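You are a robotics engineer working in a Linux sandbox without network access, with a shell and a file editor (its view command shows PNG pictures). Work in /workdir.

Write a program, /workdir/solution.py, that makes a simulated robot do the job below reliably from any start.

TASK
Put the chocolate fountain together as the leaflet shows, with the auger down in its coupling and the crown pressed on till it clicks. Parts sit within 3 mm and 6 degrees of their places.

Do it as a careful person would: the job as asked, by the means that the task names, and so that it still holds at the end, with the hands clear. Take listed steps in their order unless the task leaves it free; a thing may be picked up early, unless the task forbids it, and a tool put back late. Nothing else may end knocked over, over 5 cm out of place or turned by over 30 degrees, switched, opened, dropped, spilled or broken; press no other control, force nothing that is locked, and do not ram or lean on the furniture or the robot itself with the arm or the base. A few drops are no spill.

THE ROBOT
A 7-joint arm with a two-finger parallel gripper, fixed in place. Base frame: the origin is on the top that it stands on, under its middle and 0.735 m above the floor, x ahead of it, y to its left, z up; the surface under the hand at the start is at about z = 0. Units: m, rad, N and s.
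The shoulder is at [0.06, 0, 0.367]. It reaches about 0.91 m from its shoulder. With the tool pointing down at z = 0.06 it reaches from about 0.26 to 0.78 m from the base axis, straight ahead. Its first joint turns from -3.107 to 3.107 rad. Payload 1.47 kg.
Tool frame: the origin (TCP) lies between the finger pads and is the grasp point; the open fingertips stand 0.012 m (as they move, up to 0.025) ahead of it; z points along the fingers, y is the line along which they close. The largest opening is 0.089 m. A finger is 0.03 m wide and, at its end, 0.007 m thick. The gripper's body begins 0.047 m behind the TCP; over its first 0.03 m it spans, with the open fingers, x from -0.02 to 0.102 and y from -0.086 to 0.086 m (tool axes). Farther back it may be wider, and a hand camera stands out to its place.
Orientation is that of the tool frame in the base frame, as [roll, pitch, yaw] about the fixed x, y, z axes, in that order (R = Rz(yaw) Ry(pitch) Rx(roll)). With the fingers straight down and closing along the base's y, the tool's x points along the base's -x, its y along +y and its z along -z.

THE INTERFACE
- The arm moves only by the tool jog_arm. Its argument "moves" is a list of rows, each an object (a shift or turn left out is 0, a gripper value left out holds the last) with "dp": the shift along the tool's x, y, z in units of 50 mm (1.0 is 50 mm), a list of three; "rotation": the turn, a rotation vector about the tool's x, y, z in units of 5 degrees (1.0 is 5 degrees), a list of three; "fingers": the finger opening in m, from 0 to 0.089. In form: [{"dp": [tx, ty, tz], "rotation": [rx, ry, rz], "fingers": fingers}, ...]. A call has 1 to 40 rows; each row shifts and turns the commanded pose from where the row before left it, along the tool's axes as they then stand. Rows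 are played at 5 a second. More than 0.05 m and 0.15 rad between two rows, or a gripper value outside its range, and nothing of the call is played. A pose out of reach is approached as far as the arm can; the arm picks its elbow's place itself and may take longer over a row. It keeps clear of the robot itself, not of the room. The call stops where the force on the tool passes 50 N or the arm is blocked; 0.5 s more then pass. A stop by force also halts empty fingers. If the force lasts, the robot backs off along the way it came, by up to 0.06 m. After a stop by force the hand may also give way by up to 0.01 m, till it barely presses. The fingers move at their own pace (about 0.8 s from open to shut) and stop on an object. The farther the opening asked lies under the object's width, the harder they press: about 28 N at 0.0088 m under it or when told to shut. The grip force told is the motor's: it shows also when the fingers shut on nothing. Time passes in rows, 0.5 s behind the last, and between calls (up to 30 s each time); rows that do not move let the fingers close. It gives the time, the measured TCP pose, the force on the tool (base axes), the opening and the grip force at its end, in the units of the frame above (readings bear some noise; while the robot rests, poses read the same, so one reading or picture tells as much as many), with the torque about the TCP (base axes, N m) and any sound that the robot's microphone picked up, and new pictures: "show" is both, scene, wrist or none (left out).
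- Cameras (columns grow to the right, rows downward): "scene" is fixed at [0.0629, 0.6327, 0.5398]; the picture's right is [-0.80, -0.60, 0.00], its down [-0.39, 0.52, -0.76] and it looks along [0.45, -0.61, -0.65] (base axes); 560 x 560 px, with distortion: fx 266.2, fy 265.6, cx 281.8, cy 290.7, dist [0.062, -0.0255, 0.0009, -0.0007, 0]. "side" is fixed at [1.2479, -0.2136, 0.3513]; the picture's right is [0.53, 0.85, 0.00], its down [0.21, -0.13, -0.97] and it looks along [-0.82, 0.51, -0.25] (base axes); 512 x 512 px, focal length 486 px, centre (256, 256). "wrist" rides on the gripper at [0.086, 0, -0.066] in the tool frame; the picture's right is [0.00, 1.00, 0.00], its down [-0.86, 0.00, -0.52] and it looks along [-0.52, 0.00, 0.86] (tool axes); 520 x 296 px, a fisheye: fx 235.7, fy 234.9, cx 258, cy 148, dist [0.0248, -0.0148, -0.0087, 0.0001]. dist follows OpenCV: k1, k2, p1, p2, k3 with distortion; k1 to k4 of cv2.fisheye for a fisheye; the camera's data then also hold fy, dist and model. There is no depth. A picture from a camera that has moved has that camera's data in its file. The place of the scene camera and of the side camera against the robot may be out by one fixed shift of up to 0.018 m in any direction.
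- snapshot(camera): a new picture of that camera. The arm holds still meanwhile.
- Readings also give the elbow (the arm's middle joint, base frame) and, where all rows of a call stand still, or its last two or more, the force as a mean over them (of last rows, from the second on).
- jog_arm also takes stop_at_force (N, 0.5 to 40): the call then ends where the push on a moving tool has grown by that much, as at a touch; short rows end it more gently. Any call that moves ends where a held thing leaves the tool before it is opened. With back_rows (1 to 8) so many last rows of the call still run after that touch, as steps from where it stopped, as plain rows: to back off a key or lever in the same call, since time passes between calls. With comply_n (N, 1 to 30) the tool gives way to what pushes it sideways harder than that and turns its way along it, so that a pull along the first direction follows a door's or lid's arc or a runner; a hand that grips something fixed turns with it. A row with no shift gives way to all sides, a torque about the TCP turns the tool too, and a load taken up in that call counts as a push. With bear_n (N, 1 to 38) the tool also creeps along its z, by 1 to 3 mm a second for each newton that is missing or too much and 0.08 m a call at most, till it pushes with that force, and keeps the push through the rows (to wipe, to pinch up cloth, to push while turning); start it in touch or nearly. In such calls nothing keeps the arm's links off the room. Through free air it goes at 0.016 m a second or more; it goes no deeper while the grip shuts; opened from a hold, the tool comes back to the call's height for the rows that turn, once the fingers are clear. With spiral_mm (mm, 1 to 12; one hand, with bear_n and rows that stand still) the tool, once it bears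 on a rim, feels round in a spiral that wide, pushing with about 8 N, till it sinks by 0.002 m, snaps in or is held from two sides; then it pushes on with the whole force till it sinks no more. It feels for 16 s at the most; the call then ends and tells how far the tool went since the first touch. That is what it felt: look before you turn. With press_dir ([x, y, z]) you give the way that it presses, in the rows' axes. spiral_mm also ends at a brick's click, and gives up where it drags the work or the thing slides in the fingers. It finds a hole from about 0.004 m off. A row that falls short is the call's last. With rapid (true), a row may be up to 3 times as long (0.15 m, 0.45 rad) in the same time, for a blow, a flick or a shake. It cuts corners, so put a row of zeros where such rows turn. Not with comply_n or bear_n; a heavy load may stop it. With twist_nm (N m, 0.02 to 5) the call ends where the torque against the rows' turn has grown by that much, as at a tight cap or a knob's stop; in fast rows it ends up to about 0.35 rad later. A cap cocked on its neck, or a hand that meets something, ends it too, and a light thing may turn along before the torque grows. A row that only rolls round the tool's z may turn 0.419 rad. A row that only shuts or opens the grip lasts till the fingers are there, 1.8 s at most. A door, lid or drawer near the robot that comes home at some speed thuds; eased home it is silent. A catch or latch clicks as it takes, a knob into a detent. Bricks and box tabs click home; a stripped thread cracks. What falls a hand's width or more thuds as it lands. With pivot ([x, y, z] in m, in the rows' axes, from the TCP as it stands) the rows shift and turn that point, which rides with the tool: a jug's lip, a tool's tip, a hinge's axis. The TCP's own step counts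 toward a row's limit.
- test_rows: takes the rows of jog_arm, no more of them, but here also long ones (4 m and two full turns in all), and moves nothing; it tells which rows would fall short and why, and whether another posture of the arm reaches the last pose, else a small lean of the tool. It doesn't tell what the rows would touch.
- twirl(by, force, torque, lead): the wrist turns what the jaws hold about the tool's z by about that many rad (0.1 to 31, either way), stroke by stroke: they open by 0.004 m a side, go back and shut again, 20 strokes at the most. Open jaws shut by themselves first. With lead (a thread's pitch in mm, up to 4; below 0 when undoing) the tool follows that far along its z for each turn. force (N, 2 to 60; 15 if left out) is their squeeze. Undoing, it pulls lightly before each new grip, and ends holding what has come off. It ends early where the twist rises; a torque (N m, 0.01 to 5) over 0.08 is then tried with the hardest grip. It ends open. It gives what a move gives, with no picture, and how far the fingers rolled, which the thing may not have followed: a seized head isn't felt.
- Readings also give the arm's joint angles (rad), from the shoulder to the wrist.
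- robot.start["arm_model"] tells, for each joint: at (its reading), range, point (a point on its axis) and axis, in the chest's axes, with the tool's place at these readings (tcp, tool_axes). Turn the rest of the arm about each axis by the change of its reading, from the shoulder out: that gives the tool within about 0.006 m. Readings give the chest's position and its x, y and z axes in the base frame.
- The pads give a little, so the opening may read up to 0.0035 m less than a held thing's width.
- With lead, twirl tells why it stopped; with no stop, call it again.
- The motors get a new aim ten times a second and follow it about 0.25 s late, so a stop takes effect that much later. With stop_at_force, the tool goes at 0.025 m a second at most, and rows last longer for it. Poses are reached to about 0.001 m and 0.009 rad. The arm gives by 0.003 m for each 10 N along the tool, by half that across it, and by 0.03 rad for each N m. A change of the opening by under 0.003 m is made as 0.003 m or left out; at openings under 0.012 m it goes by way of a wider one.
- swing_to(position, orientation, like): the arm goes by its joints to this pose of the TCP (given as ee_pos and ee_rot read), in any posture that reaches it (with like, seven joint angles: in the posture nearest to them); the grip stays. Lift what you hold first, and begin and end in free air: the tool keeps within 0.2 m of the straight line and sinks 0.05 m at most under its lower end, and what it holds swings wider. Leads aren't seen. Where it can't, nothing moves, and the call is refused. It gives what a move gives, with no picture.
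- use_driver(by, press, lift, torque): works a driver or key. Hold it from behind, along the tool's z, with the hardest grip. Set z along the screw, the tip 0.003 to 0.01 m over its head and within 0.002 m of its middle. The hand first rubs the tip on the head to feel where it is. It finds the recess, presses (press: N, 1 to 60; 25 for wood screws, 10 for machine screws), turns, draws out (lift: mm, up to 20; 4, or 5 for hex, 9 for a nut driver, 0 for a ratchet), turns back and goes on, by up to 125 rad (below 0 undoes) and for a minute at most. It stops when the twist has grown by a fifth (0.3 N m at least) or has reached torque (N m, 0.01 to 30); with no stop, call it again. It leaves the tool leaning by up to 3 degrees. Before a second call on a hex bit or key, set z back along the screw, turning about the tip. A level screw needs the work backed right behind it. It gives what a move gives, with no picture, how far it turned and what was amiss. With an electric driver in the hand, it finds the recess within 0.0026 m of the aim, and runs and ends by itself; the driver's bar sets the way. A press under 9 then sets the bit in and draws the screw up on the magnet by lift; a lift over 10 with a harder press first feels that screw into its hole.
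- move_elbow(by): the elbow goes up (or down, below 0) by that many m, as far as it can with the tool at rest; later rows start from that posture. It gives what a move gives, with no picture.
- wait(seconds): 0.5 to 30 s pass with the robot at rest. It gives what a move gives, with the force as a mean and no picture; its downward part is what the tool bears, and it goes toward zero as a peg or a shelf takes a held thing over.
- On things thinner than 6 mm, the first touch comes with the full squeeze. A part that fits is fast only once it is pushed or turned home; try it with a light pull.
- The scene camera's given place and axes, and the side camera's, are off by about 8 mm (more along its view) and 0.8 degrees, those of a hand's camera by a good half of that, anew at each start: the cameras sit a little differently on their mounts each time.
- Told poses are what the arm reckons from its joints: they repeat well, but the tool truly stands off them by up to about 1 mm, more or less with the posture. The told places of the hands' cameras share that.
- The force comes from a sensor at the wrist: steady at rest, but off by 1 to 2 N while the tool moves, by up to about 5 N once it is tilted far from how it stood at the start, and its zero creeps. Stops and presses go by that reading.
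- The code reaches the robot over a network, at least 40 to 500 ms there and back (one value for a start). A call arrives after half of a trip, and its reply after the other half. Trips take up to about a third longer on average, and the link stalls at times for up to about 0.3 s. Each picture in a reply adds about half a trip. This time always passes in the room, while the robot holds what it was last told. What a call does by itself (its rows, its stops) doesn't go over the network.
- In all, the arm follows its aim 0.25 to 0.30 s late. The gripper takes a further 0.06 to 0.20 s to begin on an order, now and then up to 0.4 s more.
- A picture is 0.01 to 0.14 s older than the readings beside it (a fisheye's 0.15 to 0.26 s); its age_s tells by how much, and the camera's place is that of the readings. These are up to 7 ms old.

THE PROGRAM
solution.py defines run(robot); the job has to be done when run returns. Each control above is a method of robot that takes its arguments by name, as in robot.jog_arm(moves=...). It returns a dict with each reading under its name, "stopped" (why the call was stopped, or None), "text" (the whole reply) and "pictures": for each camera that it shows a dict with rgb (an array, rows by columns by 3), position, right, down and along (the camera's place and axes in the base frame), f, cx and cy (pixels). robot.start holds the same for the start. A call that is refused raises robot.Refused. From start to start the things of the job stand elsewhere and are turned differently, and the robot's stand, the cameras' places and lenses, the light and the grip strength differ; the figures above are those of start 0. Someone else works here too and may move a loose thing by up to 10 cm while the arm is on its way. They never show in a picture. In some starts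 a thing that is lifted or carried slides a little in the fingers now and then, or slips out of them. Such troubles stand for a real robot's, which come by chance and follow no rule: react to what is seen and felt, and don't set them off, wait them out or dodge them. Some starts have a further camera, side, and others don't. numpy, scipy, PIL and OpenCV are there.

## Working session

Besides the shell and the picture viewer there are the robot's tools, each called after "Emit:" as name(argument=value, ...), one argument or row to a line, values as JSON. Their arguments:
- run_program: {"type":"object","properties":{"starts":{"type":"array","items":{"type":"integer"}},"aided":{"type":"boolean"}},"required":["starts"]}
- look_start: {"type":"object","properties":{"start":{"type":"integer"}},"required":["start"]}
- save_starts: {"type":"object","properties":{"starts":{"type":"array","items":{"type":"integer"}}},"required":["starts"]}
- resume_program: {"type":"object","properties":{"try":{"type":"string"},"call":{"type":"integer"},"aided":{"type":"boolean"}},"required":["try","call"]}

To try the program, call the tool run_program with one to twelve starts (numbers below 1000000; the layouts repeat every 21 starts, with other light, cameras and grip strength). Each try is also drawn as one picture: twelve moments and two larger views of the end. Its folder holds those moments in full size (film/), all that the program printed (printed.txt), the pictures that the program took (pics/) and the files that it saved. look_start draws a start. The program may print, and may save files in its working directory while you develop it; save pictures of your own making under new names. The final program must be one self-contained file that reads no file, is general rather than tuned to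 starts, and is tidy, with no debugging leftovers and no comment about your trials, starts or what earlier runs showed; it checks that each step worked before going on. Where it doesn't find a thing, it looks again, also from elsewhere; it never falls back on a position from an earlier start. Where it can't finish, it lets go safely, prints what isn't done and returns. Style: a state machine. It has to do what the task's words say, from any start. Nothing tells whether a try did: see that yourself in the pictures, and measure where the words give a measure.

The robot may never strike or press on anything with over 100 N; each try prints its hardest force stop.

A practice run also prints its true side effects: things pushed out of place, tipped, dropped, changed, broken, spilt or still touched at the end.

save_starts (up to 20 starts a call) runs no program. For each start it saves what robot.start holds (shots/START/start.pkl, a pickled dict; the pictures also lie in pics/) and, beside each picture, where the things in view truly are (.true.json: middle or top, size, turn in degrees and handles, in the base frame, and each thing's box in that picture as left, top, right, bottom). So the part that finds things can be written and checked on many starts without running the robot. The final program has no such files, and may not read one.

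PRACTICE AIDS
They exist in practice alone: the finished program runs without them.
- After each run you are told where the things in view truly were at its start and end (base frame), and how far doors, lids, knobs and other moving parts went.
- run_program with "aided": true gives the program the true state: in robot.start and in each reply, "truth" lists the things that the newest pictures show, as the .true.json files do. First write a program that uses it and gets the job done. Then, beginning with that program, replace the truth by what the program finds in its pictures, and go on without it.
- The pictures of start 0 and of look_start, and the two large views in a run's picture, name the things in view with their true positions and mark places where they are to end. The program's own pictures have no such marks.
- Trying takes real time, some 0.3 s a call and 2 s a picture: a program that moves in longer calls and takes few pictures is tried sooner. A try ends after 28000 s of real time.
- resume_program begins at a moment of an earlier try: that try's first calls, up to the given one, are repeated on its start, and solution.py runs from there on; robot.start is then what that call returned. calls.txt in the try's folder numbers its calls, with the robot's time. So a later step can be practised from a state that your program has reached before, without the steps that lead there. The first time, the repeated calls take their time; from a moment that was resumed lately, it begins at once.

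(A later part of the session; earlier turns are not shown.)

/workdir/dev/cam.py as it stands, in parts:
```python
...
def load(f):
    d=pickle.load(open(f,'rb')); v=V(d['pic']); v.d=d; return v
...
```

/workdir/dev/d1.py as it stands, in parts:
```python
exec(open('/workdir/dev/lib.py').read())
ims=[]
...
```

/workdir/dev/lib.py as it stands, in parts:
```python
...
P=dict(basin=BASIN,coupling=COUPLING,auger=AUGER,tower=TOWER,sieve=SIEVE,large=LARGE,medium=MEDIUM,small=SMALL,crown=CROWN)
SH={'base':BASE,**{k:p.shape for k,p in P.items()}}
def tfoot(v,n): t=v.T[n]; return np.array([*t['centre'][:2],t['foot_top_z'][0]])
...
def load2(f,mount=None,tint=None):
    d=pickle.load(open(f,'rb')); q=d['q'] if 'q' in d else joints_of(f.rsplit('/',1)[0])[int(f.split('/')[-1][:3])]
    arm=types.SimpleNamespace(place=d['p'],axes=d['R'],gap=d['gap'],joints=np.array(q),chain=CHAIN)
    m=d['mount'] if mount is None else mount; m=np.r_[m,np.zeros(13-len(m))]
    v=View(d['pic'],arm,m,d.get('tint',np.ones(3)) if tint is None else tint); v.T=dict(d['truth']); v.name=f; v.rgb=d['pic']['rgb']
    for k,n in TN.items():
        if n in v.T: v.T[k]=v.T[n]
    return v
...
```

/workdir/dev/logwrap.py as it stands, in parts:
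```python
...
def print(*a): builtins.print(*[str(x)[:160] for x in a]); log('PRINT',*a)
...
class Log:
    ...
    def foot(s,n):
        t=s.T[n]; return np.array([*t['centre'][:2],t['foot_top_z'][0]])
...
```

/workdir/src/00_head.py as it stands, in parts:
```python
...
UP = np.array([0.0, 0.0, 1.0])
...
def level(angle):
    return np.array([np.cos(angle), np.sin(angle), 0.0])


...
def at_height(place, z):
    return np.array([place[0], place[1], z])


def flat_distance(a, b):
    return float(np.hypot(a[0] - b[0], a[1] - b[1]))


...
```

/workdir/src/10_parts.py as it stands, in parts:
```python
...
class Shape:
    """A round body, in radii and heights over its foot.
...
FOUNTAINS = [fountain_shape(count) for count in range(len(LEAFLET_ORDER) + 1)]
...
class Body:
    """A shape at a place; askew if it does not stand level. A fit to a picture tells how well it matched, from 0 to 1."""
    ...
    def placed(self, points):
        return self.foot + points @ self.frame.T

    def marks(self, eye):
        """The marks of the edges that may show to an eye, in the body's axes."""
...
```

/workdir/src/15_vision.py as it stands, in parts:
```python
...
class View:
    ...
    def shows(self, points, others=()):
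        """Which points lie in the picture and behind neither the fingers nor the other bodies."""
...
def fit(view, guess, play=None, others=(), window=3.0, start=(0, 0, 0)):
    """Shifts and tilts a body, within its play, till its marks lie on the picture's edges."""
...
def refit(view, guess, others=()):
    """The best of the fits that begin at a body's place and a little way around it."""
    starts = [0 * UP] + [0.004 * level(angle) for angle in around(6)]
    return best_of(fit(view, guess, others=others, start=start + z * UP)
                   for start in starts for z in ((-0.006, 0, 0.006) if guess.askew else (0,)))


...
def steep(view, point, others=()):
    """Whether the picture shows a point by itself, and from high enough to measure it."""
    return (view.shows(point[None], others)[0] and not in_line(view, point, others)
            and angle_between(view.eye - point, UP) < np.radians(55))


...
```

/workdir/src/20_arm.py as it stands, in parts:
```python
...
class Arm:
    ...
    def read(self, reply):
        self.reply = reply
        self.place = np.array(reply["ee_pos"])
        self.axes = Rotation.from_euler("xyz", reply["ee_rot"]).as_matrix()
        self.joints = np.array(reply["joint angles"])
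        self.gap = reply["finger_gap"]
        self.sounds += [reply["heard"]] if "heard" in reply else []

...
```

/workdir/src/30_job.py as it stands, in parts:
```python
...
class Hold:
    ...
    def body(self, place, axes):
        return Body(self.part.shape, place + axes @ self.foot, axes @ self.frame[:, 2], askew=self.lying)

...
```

View /tmp/a.png

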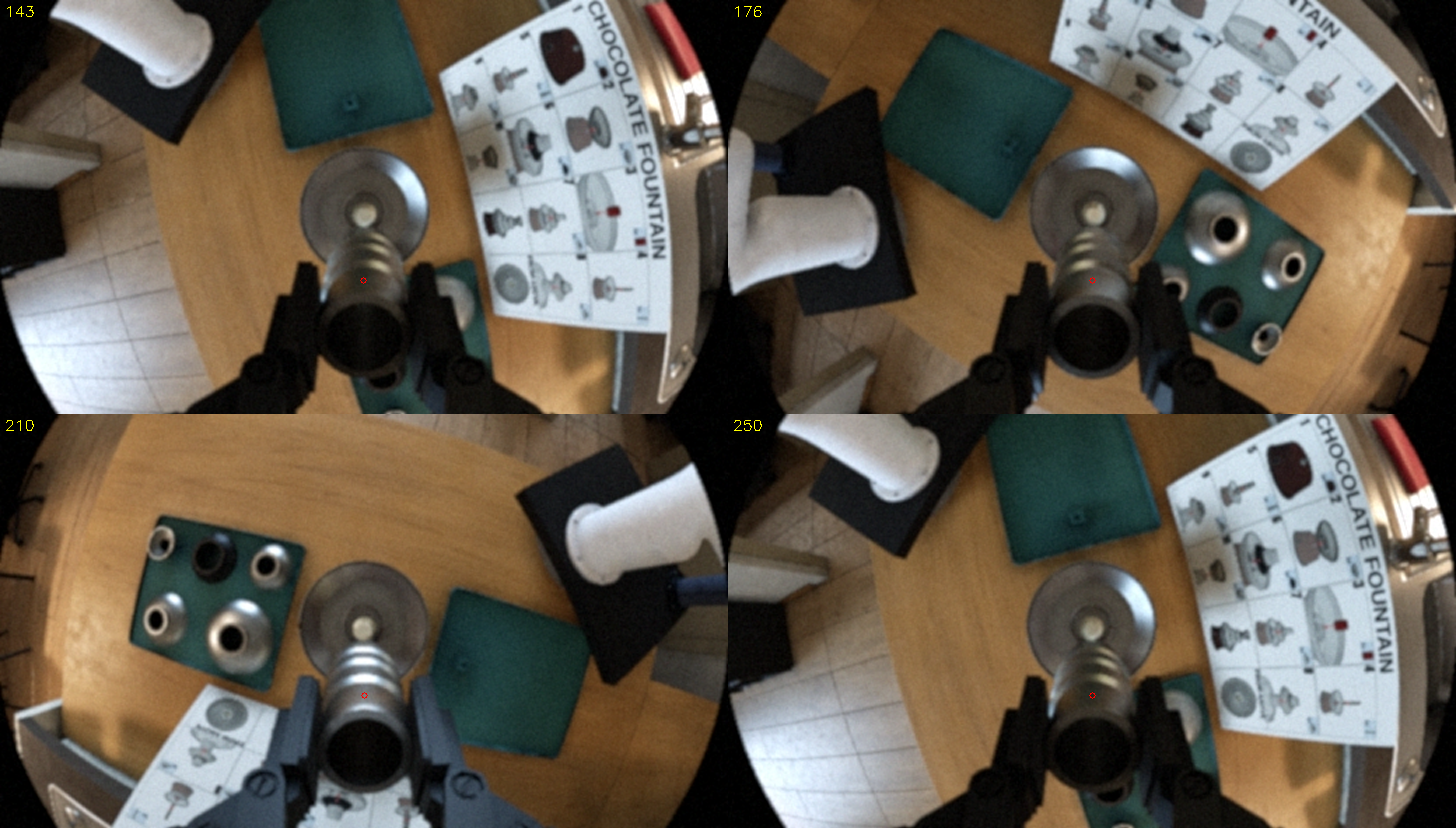

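```bash
cd /workdir; cat dev/logwrap.py; cat src/20_arm.py
```

```text
# ======== development logging ========
np.set_printoptions(precision=4,suppress=True,linewidth=200)
import pickle,builtins,traceback,time as _time
LOGF=open('log.txt','w')
def log(*a,**k): builtins.print(*a,**k,file=LOGF,flush=True)
def print(*a): builtins.print(*[str(x)[:160] for x in a]); log('PRINT',*a)
NAMES={'chocolate fountain base':'base','fountain basin':'basin','drive coupling':'drive coupling','auger':'auger','fountain tower':'tower','lump sieve':'lump sieve','large tier':'large tier','medium tier':'medium tier','small tier':'small tier','fountain crown':'crown','chocolate fountain leaflet':'leaflet'}
def mm(v): return np.round(np.array(v)*1000,1).tolist()
import os
DROP=False
START=int(os.getcwd().split('start')[-1]) if 'start' in os.getcwd() else int(_time.time())
RNG=np.random.default_rng(START)
ONLY=None
SKIP=('basin','tower')
class Stop(BaseException): pass
class Log:
    plan={n:str(RNG.choice(m)) for n,m in (('basin',['','','early','mid','late']),('tower',['early','early','early','mid','late']),('large tier',['','early','mid','late']),('medium tier',['','early','mid','late']),('small tier',['','mid','late']),('crown',['early','mid','late']))}
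    def __init__(s,r): s.r=r; s.start=r.start; s.Refused=r.Refused; s.T={}; s.n=0; s.job=None; s.inh=None; s.q=None; s.state=''; s.t=0; s.tr(r.start)
    def foot(s,n):
        t=s.T[n]; return np.array([*t['centre'][:2],t['foot_top_z'][0]])
    def tr(s,o):
        J=s.job; held=J.part.name if J and J.hold else None
        if not held: s.inh=None
        for t in o.get('truth') or []:
            if t['name'] in NAMES:
                n=NAMES[t['name']]; old=s.T.get(n); s.T[n]=t
                if n==held:
                    c=J.arm.axes.T@(np.array(t['centre'])-J.arm.place) if 'ee_pos' not in o else Rotation.from_euler('xyz',o['ee_rot']).as_matrix().T@(np.array(t['centre'])-o['ee_pos'])
                    if s.inh is not None and np.linalg.norm(c-s.inh)>0.0028: log('EVENT inhand',n,s.n,s.t,mm(c-s.inh),'tilt',t['tilt'],t['centre'],'gap',o.get('finger_gap'),o.get('stopped')); s.inh=c
                    if s.inh is None: s.inh=c
                elif old is not None and np.linalg.norm(np.array(old['centre'])-t['centre'])>0.0035: log('EVENT moved',n,s.n,s.t,old['centre'],t['centre'],old['yaw'],t['yaw'],t['tilt'],'tcp',o.get('ee_pos'))
    def drop(s,k):
        J=s.job; name=J.part.name; a=J.arm
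        if name in SKIP or ONLY and name!=ONLY or name not in s.plan: return None
        near=flat_distance(J.hold.body(np.array(k['position']),Rotation.from_euler('xyz',k['orientation']).as_matrix()).foot,J.axis)<0.08
        mode=s.plan[name]
        if mode=='early': f=RNG.uniform(0.3,1)
        elif mode=='mid' and near: f=RNG.uniform(0.3,0.9)
        elif mode=='late' and near and J.hold.body(np.array(k['position']),Rotation.from_euler('xyz',k['orientation']).as_matrix()).foot[2]<J.part.entry+0.035: f=1
        else: return None
        del s.plan[name]
        q=a.joints+f*(np.array(k['like'])-a.joints); p,R,_,_=a.chain.forward(q); p=p[0]+(mode=='late')*at_height(RNG.normal(0,0.005,3),0); R=turn(RNG.normal(0,0.07,3))@R[0]
        try: s.r.swing_to(position=p.tolist(),like=q.tolist(),orientation=Rotation.from_matrix(R).as_euler('xyz').tolist())
        except s.Refused: return None
        s.r.jog_arm(moves=[{'fingers':J.part.width+0.012}]*2,show='none'); s.r.jog_arm(moves=[{'fingers':max(0.0,J.part.width-0.012)}]*2,show='none')
        o=s.r.wait(seconds=1.0); s.n+=4; s.t=o['t']; s.tr(o); o['stopped']='DROPPED'
        log('EVENT DROP',name,mode,'%.2f'%f,'from',mm(J.hold.body(p,R).foot),'axis',mm(J.axis[:2]),'->',s.T[name]['centre'],s.T[name]['tilt'])
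        return o
    def __getattr__(s,n):
        def f(**k):
            if n=='swing_to' and DROP and s.state=='carry' and s.job.hold:
                o=s.drop(k)
                if o: return o
            try: o=getattr(s.r,n)(**k)
            except s.Refused as e:
                log('  REFUSED',n,s.q,'->',np.array(k.get('like',[])),np.array(k.get('position',[])),e); raise
            s.n+=1; s.t=o.get('t',s.t); s.tr(o); s.q=o.get('joint angles',s.q)
            known=('t','ee_pos','ee_rot','force','mean force','wrist_torque','finger_gap','grasp_force','joint angles','elbow','chest position','chest axes','stopped','text','pictures','truth','taken',"joints allow a turn about the tool's z of")
            ex={a:b for a,b in o.items() if a not in known and not a.startswith('stopped in') and a!='every row is in reach'}
            opt={a:b for a,b in k.items() if a not in('moves','show','position','orientation','like','press_dir')}
            if n=='swing_to': opt=np.round(s.q,2).tolist(),'dq %.2f'%np.abs(np.array(s.q)-k['like']).max()
            if n=='snapshot':
                a=s.job.arm; pickle.dump(dict(pic=o['pictures']['wrist'],p=a.place,R=a.axes,gap=a.gap,q=a.joints,truth=dict(s.T),mount=s.job.mount,tint=s.job.tint),open(f'{s.n:03d}_{s.state}_{s.job.part.name.split()[-1] if s.job.part.name.split()[-1]!="tier" else s.job.part.name.split()[0]}.pkl','wb')); log(f'  #{s.n} snap')
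            elif 'ee_pos' in o: log(f"  #{s.n} {n[:5]} {opt or ''} t{o['t']} p{o['ee_pos']} F{o['force']} g{o['finger_gap']}",(o['stopped'] or '')[:60],ex or '')
            elif ex: log(f'  #{s.n}',n,ex)
            return o
        return f
_OBJ=LEAFLET_ORDER+[p.shape for p in LEAFLET_ORDER]+[Body,Hold,Part,Shape,View]
def save_state(J,name):
    class Pk(pickle.Pickler):
        def persistent_id(s,o): return next((i for i,x in enumerate(_OBJ) if x is o),None)
    Pk(open(f'state_{J.robot.n}_{name}.st','wb')).dump((name,{k:v for k,v in J.__dict__.items() if k not in('robot','arm','survey')},J.arm.aim,J.arm.load,J.arm.chain.__dict__,J.robot.T,J.robot.n))
RESUME=None
def _wrap(name):
    f=getattr(Job,name)
    def g(self):
        r=self.robot; r.state=name; part=self.part.name; log('STATE',name,part,'t',r.t,'#',r.n,'cpu %.0f'%_time.process_time())
        if name in('search','review','grasp','put_back','lift') and self.setbacks: save_state(self,name)
        if DROP and (self.setbacks>3 or ONLY and self.fitted>[p.name for p in LEAFLET_ORDER].index(ONLY)): builtins.print('STOP fitted',self.fitted); raise Stop
        try: return f(self)
        finally:
            if r.T and self.axis is not None and 'base' in r.T:
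                msg=['axis',mm((self.axis-r.foot('base'))[:2])]
                if name in('survey','see_fountain') and not self.fitted: msg+=[{k:mm((b.foot-r.foot(k))[:2]) for k,b in self.loose.items() if k in r.T},'mount',mm(self.mount)]
                if name in('search','review','grasp') and part in self.loose and part in r.T and not self.hold:
                    b=self.loose[part]; msg+=['seen',mm(b.centre-r.T[part]['centre']),'tilt %.0f/%s m %.2f'%(np.degrees(b.tilt),r.T[part]['tilt'],b.match),b.askew]
                if name=='see_fountain': msg+=['turn %.1f'%wrap(np.degrees(self.shaft_turn)-r.T['base']['yaw'],90)]
                if self.hold and part in r.T:
                    h=self.held; msg+=['held',mm((h.foot+h.top)/2-r.T[part]['centre']),'tilt',r.T[part]['tilt']]
                    if self.part.square: msg+=['sq %.1f'%wrap(np.degrees(bearing(self.arm.axes@self.hold.frame[:,0]))-r.T[part]['yaw'],90)]
                if name in('inspect','review','press_crown') and part in r.T: msg+=['foot',mm(r.foot(part)-at_height(r.foot('base'),0)),'tilt',r.T[part]['tilt']]
                log('  ERR',name,part,*msg)
    g.__name__=name; setattr(Job,name,g)
for _n in 'survey see_fountain search grasp lift carry seat inspect press_crown back_off put_back review finish'.split():
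    if hasattr(Job,_n): _wrap(_n)
def run(robot):
    r=Log(robot)
    if RESUME:
        import io,base64
        class Un(pickle.Unpickler):
            def persistent_load(s,i): return _OBJ[i]
        name,d,aim,load,ch,r.T,r.n=Un(io.BytesIO(base64.b64decode(RESUME))).load()
        Chain.__init__=lambda s,start: s.__dict__.update(ch)
        J=r.job=Job(r); J.__dict__.update(d); J.arm.aim,J.arm.load=aim,load; J.survey=getattr(J,name)
    else: r.job=Job(r)
    try: r.job.run()
    except Stop: pass
    except Exception: log(traceback.format_exc()); builtins.print(traceback.format_exc()[-600:])
# ---------------------------------------------------------------- the arm and the room

OPEN = 0.089
FELL_SHORT = "it fell short"
PAD_HALF_WIDTH = 0.015
CAMERA_IN_TOOL = np.array([0.086, 0.0, -0.066])
# Balls (x, y, z, radius in tool axes) that cover the gripper's body, its rear box and the camera.
HAND_BALLS = np.array(
    [(0, y, z, r) for y in (-0.027, 0, 0.027) for z, r in ((-0.069, 0.027), (-0.1, 0.031), (-0.135, 0.036))]
    + [(-0.045, y, z, 0.015) for y in (-0.009, 0.009) for z in (-0.089, -0.11)]
    + [(0.09, 0, -0.081, 0.022), (0.06, 0, -0.1, 0.009), (0, 0, -0.175, 0.04)])
NO_LOAD = np.zeros((0, 4))
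PLATE = np.array([[-0.15, -0.128, 0.065], [0.137, 0.222, 0.103]])
ROBOT_POSTS = [(0.06, 0.0, 0.066, 0.0, 0.43), (-0.11, 0.18, 0.04, 0.0, 1.2)]


def fingertip(gap):
    """How far the fingertips stand ahead of the TCP; they swing forward as they close."""
    return 0.012 + np.sqrt(0.055 ** 2 - (0.0355 - (OPEN - gap) / 2) ** 2) - 0.042


def finger_balls(gap):
    """Balls over both fingers, from their tips to their linkage."""
    finger = [(x, r, back, r) for x in (-0.011, 0, 0.011) for back, r in ((0.003, 0.004), (0.014, 0.004), (0.03, 0.005))]
    finger += [(0, 0.005, 0.047, 0.012), (0, 0.024, 0.064, 0.014)]
    return np.array([(x, side * (gap / 2 + out), fingertip(gap) - back, r)
                     for side in (-1, 1) for x, out, back, r in finger])


class Chain:
    """Kinematics of the arm for many postures at once."""

    def __init__(self, start):
        model, chest = start["arm_model"], np.array(start["chest position"])
        self.zero = np.array(model["at"])
        self.low, self.high = np.array(model["range"]).T
        self.low[5] = 0.05  # The wrist always bends the same way, so that no move has to flip it.
        self.points = np.array(model["point"]) + chest
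        self.axes = np.array(model["axis"]) / np.linalg.norm(model["axis"], axis=1)[:, None]
        self.tcp = np.array(model["tcp"]) + chest
        self.tool = Rotation.from_matrix(np.array(model["tool_axes"]).T).as_matrix()
        self.shoulder = self.points[0]

    def forward(self, joints):
        """TCP, tool axes, joint points and joint axes of each posture."""
        joints = np.atleast_2d(joints)
        rot, shift = np.tile(np.eye(3), (len(joints), 1, 1)), np.zeros((len(joints), 3))
        points, axes = [], []
        for point, axis, angle in zip(self.points, self.axes, (joints - self.zero).T):
            points.append(rot @ point + shift)
            axes.append(rot @ axis)
            rot = rot @ turn(np.outer(angle, axis))
            shift = points[-1] - rot @ point
        return rot @ self.tcp + shift, rot @ self.tool, np.stack(points, 1), np.stack(axes, 1)

    def solve(self, places, axes, seeds, rounds=30):
        """Postures near the seeds, with the third joint kept, and whether each reaches its pose."""
        joints = np.array(seeds, float)
        for _ in range(rounds):
            tcp, tool, points, joint_axes = self.forward(joints)
            error = np.hstack([places - tcp, 0.3 * turn_vector(axes @ tool.transpose(0, 2, 1))])
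            columns = np.concatenate([np.cross(joint_axes, tcp[:, None] - points), 0.3 * joint_axes], 2)
            columns[:, 2] = 0
            normal = columns.transpose(0, 2, 1) @ columns + 5e-5 * np.eye(6)
            step = (columns @ np.linalg.solve(normal, error[..., None]))[..., 0]
            step /= np.maximum(1, np.abs(step).max(1, keepdims=True) / 0.5)
            joints = np.clip(joints + step, self.low + 0.05, self.high - 0.05)
        return joints, np.linalg.norm(error, axis=1) < 5e-4

    def seeds(self, place):
        """Postures to start from: with the elbow up, and with the elbow out to either side."""
        way = bearing(place - self.shoulder)
        wrists = (0, 0.9, 0), (1.2, 0.9, 1), (-1.2, 0.9, -1), (0, 1.2, 2.4), (0, 1.2, -2.4)
        return ([(way, 0.4, 0, 1.8, *wrist) for wrist in wrists]
                + [(way - 0.9 * side, 0.9, side, 2.1, -side, 1.3, roll) for side in (-1, 1) for roll in (-2.3, 0, 2.3)])

    def strain(self, joints):
        """A cost that grows near the joints' limits and with a stretched elbow."""
        room = np.minimum(joints - self.low, self.high - joints).min(-1)
        return 4 * np.maximum(0, 0.4 - room) + 3 * np.maximum(0, 0.95 - joints[..., 3])

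    @staticmethod
    def link_balls(tool, points, axes):
        """Balls over the wrist (the first three), the forearm and the elbow."""
        wrist, knee = points[:, 4], points[:, 6] - 0.097 * tool[:, :, 2]
        centres = [(knee + points[:, 6]) / 2, knee, wrist]
        centres += [wrist - back * axes[:, 4] for back in (0.06, 0.12, 0.18, 0.24, 0.3)] + [points[:, 3]]
        return np.stack(centres, 1), np.array([0.042, 0.048, 0.065, 0.06, 0.052, 0.052, 0.055, 0.06, 0.075])


def post_gaps(centres, posts):
    """Distances from points to the nearest of some upright cylinders (x, y, radius, foot, top)."""
    if not posts:
        return np.full(centres.shape[:-1], 1.0)
    x, y, radius, foot, top = np.array(posts).T
    side = np.hypot(centres[..., :1] - x, centres[..., 1:2] - y) - radius
    above = np.maximum(centres[..., 2:] - top, foot - centres[..., 2:])
    outside = np.hypot(np.maximum(side, 0), np.maximum(above, 0))
    return (outside + np.minimum(np.maximum(side, above), 0)).min(-1)


def plate_gap(centres):
    """Distances from points to the plate that the robot stands on, which overhangs the table."""
    beyond = np.maximum(PLATE[0] - centres, centres - PLATE[1])
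    return np.linalg.norm(np.maximum(beyond, 0), axis=-1) + np.minimum(beyond.max(-1), 0)


@dataclass
class Room:
    """What the arm has to keep clear of."""
    posts: list
    work: list
    leaflet: tuple = None

    def gaps(self, centres, with_work=True):
        gaps = post_gaps(centres, self.posts + (self.work if with_work else []))
        gaps = np.minimum(gaps, plate_gap(centres))
        if self.leaflet is not None:
            foot, back = self.leaflet
            depth, z = (centres - foot) @ back, centres[..., 2]
            board = np.maximum(0.45 * z - 0.89 * depth, z - 0.275)
            gaps = np.minimum(gaps, np.minimum(board, 0.24 - depth))
        return gaps


@dataclass
class Plan:
    """A route of tool poses and the posture in which it begins."""
    cost: float
    route: list
    joints: np.ndarray


class Arm:
    """Moves the robot and plans clear ways for it."""

    def __init__(self, robot):
        self.robot, self.chain = robot, Chain(robot.start)
        self.load, self.sounds = NO_LOAD, []
        self.read(robot.start)
        self.aim = self.place, self.axes

    def read(self, reply):
        self.reply = reply
        self.place = np.array(reply["ee_pos"])
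        self.axes = Rotation.from_euler("xyz", reply["ee_rot"]).as_matrix()
        self.joints = np.array(reply["joint angles"])
        self.gap = reply["finger_gap"]
        self.sounds += [reply["heard"]] if "heard" in reply else []

    # ---- planning

    def clearance(self, joints, room, gap=None, load=None, at_work=False):
        """The least free room of each posture. At work, the hand may touch what it works on."""
        tcp, tool, points, axes = self.chain.forward(joints)
        links, link_radii = self.chain.link_balls(tool, points, axes)
        balls = np.vstack([HAND_BALLS, finger_balls(gap or self.gap), self.load if load is None else load])
        hand = tcp[:, None] + balls[:, :3] @ tool.transpose(0, 2, 1)
        lifted = len(HAND_BALLS) if at_work else len(balls)
        gaps = [room.gaps(links) - link_radii, links[..., 2] - link_radii,
                post_gaps(links[:, :3], ROBOT_POSTS) - link_radii[:3],
                post_gaps(links, ROBOT_POSTS[1:]) - link_radii,
                room.gaps(hand, not at_work) - balls[:, 3], post_gaps(hand, ROBOT_POSTS) - balls[:, 3],
                (hand[..., 2] - balls[:, 3] - TRAY_RIM)[:, :lifted]]
        return np.hstack(gaps).min(1)

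    def plans(self, routes, room, costs=0.0, **hand):
        """The ways to follow one of the routes (lists of tool poses), best first.

        The hand's balls are a little generous: at work they may overlap a thing, as a last resort.
        """
        seeds = np.array([self.chain.seeds(route[0][0]) for route in routes])
        which = np.repeat(np.arange(len(routes)), seeds.shape[1])
        joints = seeds.reshape(-1, 7)
        cost = np.broadcast_to(costs, len(routes))[which].astype(float)
        free, strain, first = np.ones(len(which)), np.zeros(len(which)), None
        for stage in range(len(routes[0])):
            places = np.array([routes[k][stage][0] for k in which])
            axes = np.array([routes[k][stage][1] for k in which])
            before = joints
            joints, good = self.chain.solve(places, axes, joints, 15 if stage else 35)
            free = np.minimum(free, self.clearance(joints, room, **hand))
            strain = np.maximum(strain, self.chain.strain(joints))
            if stage:
                good &= (free > -0.004) & (np.abs(joints - before).max(1) < 0.9)
            else:
                good &= free > 0.003
                first, cost = joints, cost + 40 * np.maximum(0, 0.015 - free)
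            which, joints, cost, free, strain, first = (v[good] for v in (which, joints, cost, free, strain, first))
            if not len(which):
                return []
        cost += strain + 60 * np.maximum(0, 0.025 - free) + 600 * np.maximum(0, 0.004 - free)
        cost += 0.5 * np.abs(first[:, 2]) + 0.06 * np.abs(first - self.joints).sum(1)
        plans = {}
        for k in np.argsort(cost):
            plans.setdefault((which[k], *np.round(first[k], 1)), Plan(cost[k], routes[which[k]], first[k]))
        return list(plans.values())

    def ladder(self, joints, room):
        """Postures that take the tool up step by step, aside where things or the arm's reach are in the way."""
        shifts = np.array([rise * UP + side * level(angle) for rise, side in ((0.05, 0.025), (0.05, 0.05), (0.03, 0.06))
                           for angle in around(10)] + [0.05 * UP])
        rungs = [joints]
        for _ in range(7):
            tcp, tool, _, _ = self.chain.forward(rungs[-1])
            seeds = np.tile(rungs[-1], (len(shifts), 1))
            found, good = self.chain.solve(tcp + shifts, np.repeat(tool, len(shifts), 0), seeds, 15)
            if not good.any():
                break
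            free = np.minimum(self.clearance(found, room), self.clearance((found + seeds) / 2, room))
            cost = 100 * np.maximum(0, 0.03 - free) + self.chain.strain(found) + 0.5 * np.abs(found - seeds).max(1)
            cost += 3 * np.hypot(shifts[:, 0], shifts[:, 1]) - 15 * shifts[:, 2]
            rungs.append(found[good][cost[good].argmin()])
        return rungs

    def way_to(self, goal, room):
        """Postures that lead to the goal, as low and as few as the things in the way allow."""
        ends = np.array([self.joints, goal])
        end_places, end_free = self.chain.forward(ends)[0], self.clearance(ends, room)

        def spare(start, end):
            joints = np.linspace(start, end, 3 + int(np.abs(end - start).max() / 0.05))
            from_ends = np.linalg.norm(self.chain.forward(joints)[0][:, None] - end_places, axis=2)
            return (self.clearance(joints, room) - np.minimum(0.025, (end_free - 0.002 + 0.2 * from_ends).min(1))).min()

        if spare(*ends) >= 0:
            return [goal]
        ups, downs = self.ladder(self.joints, room), self.ladder(goal, room)
        best = -1.0, None
        for i, j in sorted(np.ndindex(len(ups), len(downs)), key=sum):
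            best = max(best, (spare(ups[i], downs[j]), ups[:i + 1] + downs[j::-1]), key=lambda entry: entry[0])
            if best[0] >= 0:
                break
        rungs, way, at = best[1], [], 0
        while at < len(rungs) - 1:
            ahead = next((k for k in range(len(rungs) - 1, at + 1, -1) if spare(rungs[at], rungs[k]) >= 0), at + 1)
            if spare(rungs[at], rungs[ahead]) < -0.012:
                raise NoWay("there is no clear way for the arm")
            at = ahead
            way.append(rungs[at])
        return way

    # ---- moving

    def begin(self, plans, room):
        """Goes to the beginning of the first plan that the robot can carry out, and returns that plan."""
        for plan in plans[:8]:
            try:
                self.travel(plan.joints, room)
            except NoWay:
                continue
            if len(plan.route) == 1 or self.can_follow(plan.route[1:]):
                return plan
        raise NoWay("the arm has no posture for it")

    def travel(self, goal, room):
        """Swings to a posture, in legs short enough to stay on the checked way."""
        for corner in self.way_to(goal, room):
            start = self.joints
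            tcp = self.chain.forward(np.linspace(start, corner, 9))[0]
            bow = np.linalg.norm(tcp - np.linspace(tcp[0], tcp[-1], 9), axis=1).max()
            sag = min(tcp[0, 2], tcp[-1, 2]) - tcp[:, 2].min()
            legs = 1 + int(np.sqrt(max(bow / 0.08, sag / 0.025)))
            for joints in np.linspace(start, corner, legs + 1)[1:]:
                self.swing(joints)

    def swing(self, joints, halvings=2):
        """One swing; where the robot refuses it, its halves in turn."""
        tcp, tool, _, _ = self.chain.forward(joints)
        try:
            reply = self.robot.swing_to(position=tcp[0].tolist(), like=joints.tolist(),
                                        orientation=Rotation.from_matrix(tool[0]).as_euler("xyz").tolist())
        except self.robot.Refused as refusal:
            if not halvings:
                raise NoWay(f"the arm refused a swing: {refusal}") from None
            self.swing((self.joints + joints) / 2, halvings - 1)
            self.swing(joints, halvings - 1)
            return
        self.read(reply)
        self.aim = tcp[0], tool[0]
        if reply["stopped"]:
            self.aim = self.place, self.axes
            raise Trouble(f"a swing was stopped: {reply['stopped']}")

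    @staticmethod
    def row(start, end):
        return {"dp": (start[1].T @ (end[0] - start[0]) / 0.05).tolist(),
                "rotation": (np.degrees(turn_vector(start[1].T @ end[1])) / 5).tolist()}

    def rows_to(self, place, axes, step):
        shift, spin = place - self.aim[0], turn_vector(self.aim[1].T @ axes)
        count = 1 + int(max(np.linalg.norm(shift) / step, np.linalg.norm(spin) / 0.1))
        poses = [(self.aim[0] + shift * s, self.aim[1] @ turn(spin * s)) for s in np.linspace(0, 1, count + 1)]
        return [self.row(a, b) for a, b in zip(poses, poses[1:])]

    def can_follow(self, poses):
        """Asks the robot whether it could jog through these poses from here."""
        poses = [self.aim] + list(poses)
        reply = self.robot.test_rows(moves=[self.row(a, b) for a, b in zip(poses, poses[1:])])
        return "would fall short" not in reply

    def jog(self, rows, **options):
        self.read(self.robot.jog_arm(moves=rows, show="none", **options))
        return self.reply["stopped"]

    def move(self, place, axes=None, step=0.03, **options):
        """A straight move; returns why it was stopped, or None."""
        axes = self.aim[1] if axes is None else axes
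        rows = self.rows_to(place, axes, max(step, np.linalg.norm(place - self.aim[0]) / 38))
        stopped = self.jog(rows, **options)
        if not stopped and np.linalg.norm(self.place - place) > 0.003:
            stopped = FELL_SHORT
        self.aim = (self.place, self.axes) if stopped else (np.array(place), axes)
        return stopped

    def go(self, place, axes=None, **options):
        """A straight move through free air. After a press, the first try may only take up the arm's give."""
        axes = self.aim[1] if axes is None else axes
        stopped = self.move(place, axes, **options)
        if stopped == FELL_SHORT:
            stopped = self.move(place, axes, **options)
        if stopped:
            raise Trouble(f"a move was stopped: {stopped}")

    def shift(self, by, **options):
        return self.move(self.aim[0] + by, **options)

    def fingers(self, gap):
        self.jog([{"fingers": float(np.clip(gap, 0, OPEN))}] * 2)

    def rest(self, seconds=0.5):
        self.read(self.robot.wait(seconds=seconds))

    def bring(self, point, target, axes=None, within=0.0004, tries=3):
        """Brings a point that rides with the tool to a target, against the play of the joints."""
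        axes = self.aim[1] if axes is None else axes
        self.go(target - axes @ point, axes, step=0.015)
        for _ in range(tries):
            error = target - self.place - self.axes @ point
            if np.hypot(error[0], error[1]) < within and abs(error[2]) < 0.001:
                break
            self.go(self.aim[0] + 0.7 * error)

    def bear(self, force, aside=0 * UP, **options):
        """Presses straight down with a force, while the tool shifts aside."""
        place, axes = self.aim
        rows = [self.row(self.aim, (place + aside / 3, axes))] * 3 + [{}] * 3
        stopped = self.jog(rows, bear_n=force, press_dir=(axes.T @ -UP).tolist(), **options)
        self.aim = self.place, self.axes
        return stopped
```

```bash
cd /workdir; export OMP_NUM_THREADS=1; cat > dev/f1.py <<'E'
exec(open('/workdir/dev/lib.py').read())
names=list(P)
def ringscore(v,body,others):
    out=[]
    for r in body.shape.rings:
        sh=Shape(body.shape.outlines,[r])
        b=Body(sh,body.foot)
        m=b.marks(v.eye)
        if len(m)==0: continue
        n=v.shows(b.placed(m[:,:3]),[b,*others]).sum()
        if n>=14: out.append((round(r[0],4),round(r[1],3),r[2],int(n),round(fit(v,b,(1e-6,)*5,others,window=1.5).match,2)))
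    return out
for f in sorted(glob.glob(sys.argv[1])):
    v=load2(f); k=f.split('_')[-1][:-4]; i=names.index(k)
    axis=at_height(tfoot(v,'base'),0)
    held=Body(SH[k],tfoot(v,k))
    s=refit(v,Body(FOUNTAINS[i],axis),[held])
    print(f[-32:],'%.2f'%s.match,(s.foot-axis)[:2]*1000,ringscore(v,s,[held]))
E
python dev/f1.py 'runs/033_start87/*carry_tower.pkl';python dev/f1.py 'runs/033_start8[0-3]/*carry_tower.pkl'; python dev/f1.py 'runs/033_start8[0-3]/*carry_sieve.pkl'; ls runs | tr '\n' ' '
```

```text
/033_start87/143_carry_tower.pkl 0.26 [-0.48  0.57] [(0.0276, 0.088, 2, 41, 0.2), (0.0819, 0.113, 2, 58, 0.16), (0.0064, 0.234, 0, 39, 0.48)]
/033_start87/176_carry_tower.pkl 0.29 [-0.08 -0.05] [(0.0276, 0.088, 2, 40, 0.15), (0.0819, 0.113, 2, 58, 0.17), (0.0064, 0.234, 0, 39, 0.59)]
/033_start87/210_carry_tower.pkl 0.25 [3.64 0.94] [(0.0276, 0.088, 2, 39, 0.12), (0.0819, 0.113, 2, 56, 0.19), (0.0064, 0.234, 0, 39, 0.47)]
/033_start87/214_carry_tower.pkl 0.47 [ 1.09 -0.65] [(0.075, 0.003, 0, 20, 0.54), (0.0276, 0.088, 2, 42, 0.36), (0.0819, 0.113, 2, 76, 0.46), (0.009, 0.087, 0, 19, 0.23), (0.0064, 0.234, 0, 39, 0.72)]
/033_start87/218_carry_tower.pkl 0.27 [ 0.43 -1.77] [(0.0276, 0.088, 2, 42, 0.23), (0.0819, 0.113, 2, 58, 0.29), (0.0064, 0.234, 0, 39, 0.3)]
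/033_start87/250_carry_tower.pkl 0.26 [-0.89 -0.71] [(0.0276, 0.088, 2, 41, 0.15), (0.0819, 0.113, 2, 57, 0.18), (0.0064, 0.234, 0, 39, 0.5)]
/033_start87/283_carry_tower.pkl 0.25 [-0.14  0.33] [(0.0276, 0.088, 2, 42, 0.15), (0.0819, 0.113, 2, 58, 0.16), (0.0064, 0.234, 0, 39, 0.49)]
/033_start87/316_carry_tower.pkl 0.27 [-0.84 -1.25] [(0.0276, 0.088, 2, 40, 0.16), (0.0819, 0.113, 2, 56, 0.22), (0.0064, 0.234, 0, 39, 0.44)]
/033_start87/350_carry_tower.pkl 0.28 [-0.39  0.51] [(0.0276, 0.088, 2, 42, 0.15), (0.0819, 0.113, 2, 59, 0.19), (0.0064, 0.234, 0, 39, 0.56)]
/033_start80/141_carry_tower.pkl 0.31 [-0.26  0.27] [(0.0276, 0.088, 2, 43, 0.29), (0.0819, 0.113, 2, 60, 0.19), (0.0064, 0.234, 0, 39, 0.52)]
/033_start81/142_carry_tower.pkl 0.52 [ 0.99 -1.08] [(0.0276, 0.088, 2, 39, 0.55), (0.0819, 0.113, 2, 55, 0.36), (0.0064, 0.234, 0, 39, 0.71)]
/033_start82/142_carry_tower.pkl 0.41 [-1.44  0.21] [(0.0276, 0.088, 2, 40, 0.45), (0.0819, 0.113, 2, 56, 0.34), (0.0064, 0.234, 0, 39, 0.49)]
/033_start83/195_carry_tower.pkl 0.36 [ 0.67 -1.84] [(0.0276, 0.088, 2, 44, 0.24), (0.0819, 0.113, 2, 60, 0.35), (0.0064, 0.234, 0, 39, 0.52)]
/033_start80/174_carry_sieve.pkl 0.35 [-0.84  0.43] [(0.0276, 0.088, 2, 19, 0.07), (0.0064, 0.234, 0, 39, 0.45), (0.0123, 0.239, 0, 42, 0.33), (0.0164, 0.239, 0, 44, 0.41)]
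/033_start81/173_carry_sieve.pkl 0.54 [ 1.12 -0.23] [(0.0819, 0.113, 2, 15, 0.81), (0.0064, 0.234, 0, 39, 0.64), (0.0123, 0.239, 0, 42, 0.63), (0.0164, 0.239, 0, 44, 0.37)]
/033_start82/174_carry_sieve.pkl 0.45 [-0.85  0.71] [(0.0064, 0.234, 0, 39, 0.62), (0.0123, 0.239, 0, 42, 0.41), (0.0164, 0.239, 0, 44, 0.42)]
/033_start83/225_carry_sieve.pkl 0.35 [ 0.14 -0.15] [(0.0276, 0.088, 2, 23, 0.12), (0.0064, 0.234, 0, 39, 0.41), (0.0123, 0.239, 0, 42, 0.37), (0.0164, 0.239, 0, 44, 0.4)]
004_start1 005_start1 006_start1 007_start0 008_start0 009_start0 010_start0 011_start1 011_start2 011_start3 011_start5 011_start6 011_start7 013_start0 013_start5 014_start1 014_start18 014_start3 014_start5 015_start1 015_start10 015_start11 015_start12 015_start18 015_start4 015_start8 015_start9 016_start13 016_start14 016_start15 016_start16 016_start17 016_start19 016_start2 016_start20 016_start4 016_start6 016_start7 016_start8 017_start21 017_start24 017_start26 017_start28 017_start29 017_start30 017_start33 017_start35 017_start38 017_start39 017_start40 017_start41 019_start116 019_start21 019_start22 019_start23 019_start25 019_start27 019_start31 019_start32 019_start34 019_start36 019_start37 019_start41 020_start50 020_start51 020_start52 020_start53 020_start54 020_start55 021_start56 021_start57 021_start58 021_start59 021_start60 021_start61 022_start62 022_start63 022_start64 022_start65 022_start66 022_start67 023_start68 023_start69 023_start70 023_start71 023_start72 023_start73 023_start74 023_start75 023_start76 023_start77 023_start78 023_start79 024_start89 024_start90 025_start62 025_start63 025_start64 025_start66 025_start67 026_start62 026_start63 026_start64 026_start66 027_start62 027_start63 027_start64 027_start66 028_start66 029_start66 030_start63 031_start63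 032_start63 033_start80 033_start81 033_start82 033_start83 033_start84 033_start85 033_start86 033_start87 033_start88 033_start91 033_start92 033_start93 
```

```bash
cd /workdir; export OMP_NUM_THREADS=1; cat > dev/f2.py <<'E'
exec(open('/workdir/dev/lib.py').read())
names=list(P)
fs=[f for r in ('020','021','022','023','024','033') for f in sorted(glob.glob(f'runs/{r}_*/*carry_tower.pkl'))]
R=[]
for f in fs:
    v=load2(f); k='tower'; i=names.index(k)
    axis=at_height(tfoot(v,'base'),0)
    held=Body(SH[k],tfoot(v,k))
    if held.foot[2]<0.2: continue
    row=[]
    for ring in [(0.0819,0.113,2),(0.083,0.113,0),(0.0835,0.113,0),(0.0809,0.113,0),(0.0276,0.0885,2),(0.029,0.0885,0),(0.0262,0.0885,0),(0.06,0.078,0),(0.0064,0.234,0),(0.011,0.218,0)]:
        b=fit(v,Body(Shape(FOUNTAINS[i].outlines,[ring]),axis),others=[held])
        row+=[b.match,1000*flat_distance(b.foot,axis)]
    R.append(row)
R=np.array(R); print(len(R))
for q in (0,10,50,90,100): print(q,np.percentile(R[:,::2],q,axis=0),np.percentile(R[:,1::2],q,axis=0))
E
python dev/f2.py
```

```text
43
0 [0.24 0.37 0.31 0.54 0.14 0.3  0.58 0.36 0.34 0.33] [0.81 0.76 0.85 0.34 0.52 1.05 0.06 0.2  0.07 0.22]
10 [0.28 0.44 0.43 0.59 0.21 0.4  0.64 0.4  0.44 0.62] [1.27 1.38 1.61 0.77 0.7  1.79 0.3  0.4  0.37 0.44]
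50 [0.4  0.57 0.55 0.69 0.52 0.49 0.8  0.6  0.54 0.8 ] [2.85 3.18 3.56 1.44 1.39 2.57 1.09 0.89 1.17 0.98]
90 [0.64 0.66 0.63 0.82 0.65 0.6  0.88 0.67 0.71 0.86] [5.12 4.47 5.05 2.3  1.86 3.51 1.67 1.64 2.57 1.95]
100 [0.67 0.74 0.72 0.88 0.68 0.68 0.9  0.73 0.9  0.91] [5.77 5.38 5.81 4.44 2.34 5.11 2.45 2.37 3.36 3.37]
```

```bash
cd /workdir; export OMP_NUM_THREADS=1; cat > dev/f3.py <<'E'
exec(open('/workdir/dev/lib.py').read())
names=list(P); rng=np.random.default_rng(0)
for k in names[1:]:
    fs=[f for r in ('020','021','022','023','024','033') for f in sorted(glob.glob(f'runs/{r}_*/*carry_{k}.pkl'))]
    T=[];N=[];E=[];F=[]
    for f in fs:
        v=load2(f); i=names.index(k)
        axis=at_height(tfoot(v,'base'),0)
        held=Body(SH[k],tfoot(v,k))
        if flat_distance(held.foot,axis)>0.065 or abs(held.foot[2]-P[k].entry-0.028)>0.012: continue
        s=refit(v,Body(FOUNTAINS[i],axis),[held]); T.append(s.match); E.append(1000*flat_distance(s.foot,axis)); F.append(f)
        for _ in range(3):
            N.append(refit(v,Body(FOUNTAINS[i],axis+rng.uniform(0.02,0.1)*level(rng.uniform(0,7))),[held]).match)
    print(k,len(T),'true',np.percentile(T,[0,5,20,50]),'null',np.percentile(N,[50,90,97,100]),'err',np.percentile(E,[50,90,100]),[F[j][5:20] for j in np.argsort(T)[:3]],flush=True)
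E
time python dev/f3.py
```

```text
coupling 43 true [0.36 0.39 0.52 0.56] null [0.11 0.17 0.18 0.51] err [0.82 1.71 5.24] ['021_start58/086', '023_start78/081', '021_start58/082']
auger 42 true [0.52 0.54 0.64 0.7 ] null [0.11 0.16 0.19 0.23] err [0.73 1.35 1.82] ['021_start58/118', '023_start78/111', '033_start87/115']
tower 42 true [0.25 0.26 0.31 0.45] null [0.13 0.18 0.21 0.24] err [0.98 1.96 3.76] ['033_start87/210', '033_start87/283', '033_start87/143']
sieve 30 true [0.31 0.34 0.38 0.44] null [0.16 0.25 0.27 0.3 ] err [0.87 1.31 3.01] ['023_start78/214', '033_start84/175', '023_start78/175']
large 27 true [0.33 0.38 0.42 0.49] null [0.25 0.31 0.33 0.33] err [1.1  2.48 2.93] ['033_start80/207', '033_start84/206', '023_start79/207']
medium 27 true [0.4  0.41 0.45 0.48] null [0.2  0.29 0.33 0.38] err [1.07 2.06 3.44] ['033_start85/301', '023_start78/275', '023_start77/254']
small 25 true [0.43 0.48 0.55 0.58] null [0.18 0.27 0.29 0.35] err [0.84 1.45 2.15] ['023_start78/306', '033_start84/268', '033_start83/320']
crown 22 true [0.57 0.58 0.59 0.63] null [0.2  0.27 0.3  0.31] err [0.87 1.62 2.68] ['023_start78/341', '033_start84/297', '033_start92/301']
real	3m7.420s
user	2m52.685s
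sys	0m14.625s
```

```bash
cd /workdir; export OMP_NUM_THREADS=1; cat > dev/f4.py <<'E'
exec(open('/workdir/dev/lib.py').read())
names=list(P)
R={'basin':[],'crown':[]}
for d in [d for r in ('020','021','022','023','024','033') for d in sorted(glob.glob(f'runs/{r}_*'))]:
    g=sorted(glob.glob(d+'/*grasp_basin.pkl'))
    if not g: continue
    e=pickle.load(open(g[0],'rb'))
    for f in sorted(glob.glob(d+'/*survey_basin.pkl'))[1:]:
        v=load2(f,e['mount'],e.get('tint'))
        for k in R:
            ft=tfoot(v,k); sh=SH[k]
            if not steep(v,ft+sh.height*UP): continue
            if k=='basin': alts=[sh.rings,[sh.rings[0],(0.0262,0.0135,0),(0.0809,0.038,0)],sh.rings+[(0.0262,0.0135,0),(0.0809,0.038,0)],sh.rings+[(0.06,0.003,0)]]
            else: alts=[sh.rings,[sh.rings[0],(0.0263,0.029,0)],sh.rings+[(0.0263,0.029,0)]]
            row=[]
            for rings in alts:
                b=fit(v,Body(Shape(sh.outlines,rings),ft)); row+=[b.match,1000*flat_distance(b.foot,ft)]
            R[k].append(row)
for k in R:
    r=np.array(R[k]); print(k,len(r))
    for q in (0,10,50,90,100): print(q,np.percentile(r[:,::2],q,axis=0),np.percentile(r[:,1::2],q,axis=0))
E
python dev/f4.py
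```

```text
basin 99
0 [0.3  0.4  0.29 0.37] [0.02 0.03 0.11 0.04]
10 [0.51 0.5  0.47 0.55] [0.23 0.28 0.29 0.25]
50 [0.76 0.63 0.66 0.74] [0.65 1.18 0.69 0.7 ]
90 [0.87 0.78 0.82 0.84] [1.32 3.28 1.48 1.39]
100 [0.91 0.87 0.88 0.89] [2.44 4.57 2.07 1.93]
crown 92
0 [0.64 0.47 0.45] [0.08 0.17 0.04]
10 [0.74 0.54 0.55] [0.26 0.62 0.24]
50 [0.84 0.64 0.69] [0.91 1.56 0.82]
90 [0.91 0.72 0.75] [1.62 3.24 1.67]
100 [0.95 0.79 0.8 ] [2.1  5.32 2.66]
```

```bash
cd /workdir; export OMP_NUM_THREADS=1; cat > dev/f5.py <<'E'
exec(open('/workdir/dev/lib.py').read())
names=list(P); rng=np.random.default_rng(0)
cre=(0.06,0.078,0); fl=(0.011,0.218,0); inn=(0.0809,0.113,0); sp=(0.0262,0.0885,0)
for st,k,add in eval(sys.argv[1]):
    fs=[f for r in ('020','021','022','023','024','033') for f in sorted(glob.glob(f'runs/{r}_*/*{st}_{k}.pkl'))]
    i=names.index(k)+add
    alts=[[],[cre],[cre,inn],[inn,sp]]+[[cre,fl],[fl]]*(i==3)
    shapes=[Shape(FOUNTAINS[i].outlines,FOUNTAINS[i].rings+a) for a in alts]
    T=[];N=[];E=[]
    for f in fs:
        v=load2(f)
        axis=at_height(tfoot(v,'base'),0)
        held=Body(SH[k],tfoot(v,k))
        if st=='carry' and (flat_distance(held.foot,axis)>0.065 or abs(held.foot[2]-P[k].entry-0.028)>0.012): continue
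        o=[held]*(st=='carry')
        ss=[refit(v,Body(sh,axis),o) for sh in shapes]; T.append([s.match for s in ss]); E.append([1000*flat_distance(s.foot,axis) for s in ss])
        off=rng.uniform(0.02,0.1)*level(rng.uniform(0,7))
        N.append([refit(v,Body(sh,axis+off),o).match if st=='carry' else 0 for sh in shapes])
    T,N,E=map(np.array,(T,N,E))
    for j,a in enumerate(alts): print(st,k,len(T),j,'true',np.percentile(T[:,j],[0,5,20,50]),'null',np.percentile(N[:,j],[50,90,100]),'err',np.percentile(E[:,j],[50,90,100]),flush=True)
E
(python dev/f5.py "[('carry','tower',0),('inspect','auger',1),('inspect','basin',1)]" > /tmp/o1 &  python dev/f5.py "[('carry','sieve',0),('inspect','tower',1),('carry','coupling',0)]" > /tmp/o2; wait); cat /tmp/o1 /tmp/o2
```

```text
carry tower 42 0 true [0.25 0.26 0.31 0.45] null [0.14 0.19 0.23] err [0.98 1.96 3.76]
carry tower 42 1 true [0.26 0.29 0.33 0.49] null [0.16 0.19 0.21] err [0.9  1.82 2.57]
carry tower 42 2 true [0.34 0.35 0.41 0.52] null [0.17 0.21 0.22] err [0.88 1.68 2.34]
carry tower 42 3 true [0.37 0.38 0.42 0.55] null [0.16 0.21 0.22] err [0.94 1.7  2.39]
carry tower 42 4 true [0.31 0.35 0.41 0.51] null [0.17 0.2  0.23] err [0.78 1.7  2.51]
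carry tower 42 5 true [0.3  0.33 0.38 0.51] null [0.16 0.2  0.24] err [0.92 1.77 2.75]
inspect auger 42 0 true [0.44 0.46 0.54 0.61] null [0. 0. 0.] err [0.72 1.29 2.17]
inspect auger 42 1 true [0.47 0.48 0.57 0.61] null [0. 0. 0.] err [0.75 1.12 2.1 ]
inspect auger 42 2 true [0.48 0.49 0.59 0.63] null [0. 0. 0.] err [0.82 1.21 2.15]
inspect auger 42 3 true [0.5  0.52 0.63 0.68] null [0. 0. 0.] err [0.81 1.38 2.14]
inspect auger 42 4 true [0.43 0.44 0.51 0.55] null [0. 0. 0.] err [0.77 1.13 2.16]
inspect auger 42 5 true [0.4  0.41 0.48 0.54] null [0. 0. 0.] err [0.76 1.27 2.1 ]
inspect basin 44 0 true [0.43 0.44 0.5  0.55] null [0. 0. 0.] err [0.64 1.49 2.03]
inspect basin 44 1 true [0.44 0.46 0.53 0.56] null [0. 0. 0.] err [0.72 1.32 1.76]
inspect basin 44 2 true [0.48 0.52 0.58 0.61] null [0. 0. 0.] err [0.66 1.25 1.74]
inspect basin 44 3 true [0.5  0.55 0.6  0.64] null [0. 0. 0.] err [0.61 1.27 1.74]
carry sieve 30 0 true [0.31 0.34 0.38 0.44] null [0.16 0.22 0.23] err [0.87 1.31 3.01]
carry sieve 30 1 true [0.34 0.35 0.4  0.46] null [0.2  0.22 0.33] err [0.88 1.29 3.  ]
carry sieve 30 2 true [0.34 0.36 0.42 0.48] null [0.21 0.24 0.33] err [0.79 1.23 2.94]
carry sieve 30 3 true [0.35 0.36 0.42 0.48] null [0.2  0.23 0.28] err [0.9  1.33 2.93]
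inspect tower 31 0 true [0.44 0.48 0.53 0.57] null [0. 0. 0.] err [0.78 1.18 2.06]
inspect tower 31 1 true [0.48 0.49 0.53 0.6 ] null [0. 0. 0.] err [0.75 1.16 2.1 ]
inspect tower 31 2 true [0.49 0.53 0.57 0.64] null [0. 0. 0.] err [0.74 1.18 2.1 ]
inspect tower 31 3 true [0.48 0.51 0.55 0.62] null [0. 0. 0.] err [0.84 1.22 2.04]
carry coupling 43 0 true [0.36 0.39 0.52 0.56] null [0.12 0.17 0.21] err [0.82 1.71 5.24]
carry coupling 43 1 true [0.42 0.45 0.51 0.59] null [0.13 0.17 0.2 ] err [0.8  1.43 2.  ]
carry coupling 43 2 true [0.47 0.51 0.6  0.66] null [0.15 0.18 0.2 ] err [0.79 1.33 1.98]
carry coupling 43 3 true [0.43 0.5  0.61 0.67] null [0.14 0.18 0.2 ] err [0.76 1.34 1.98]
```

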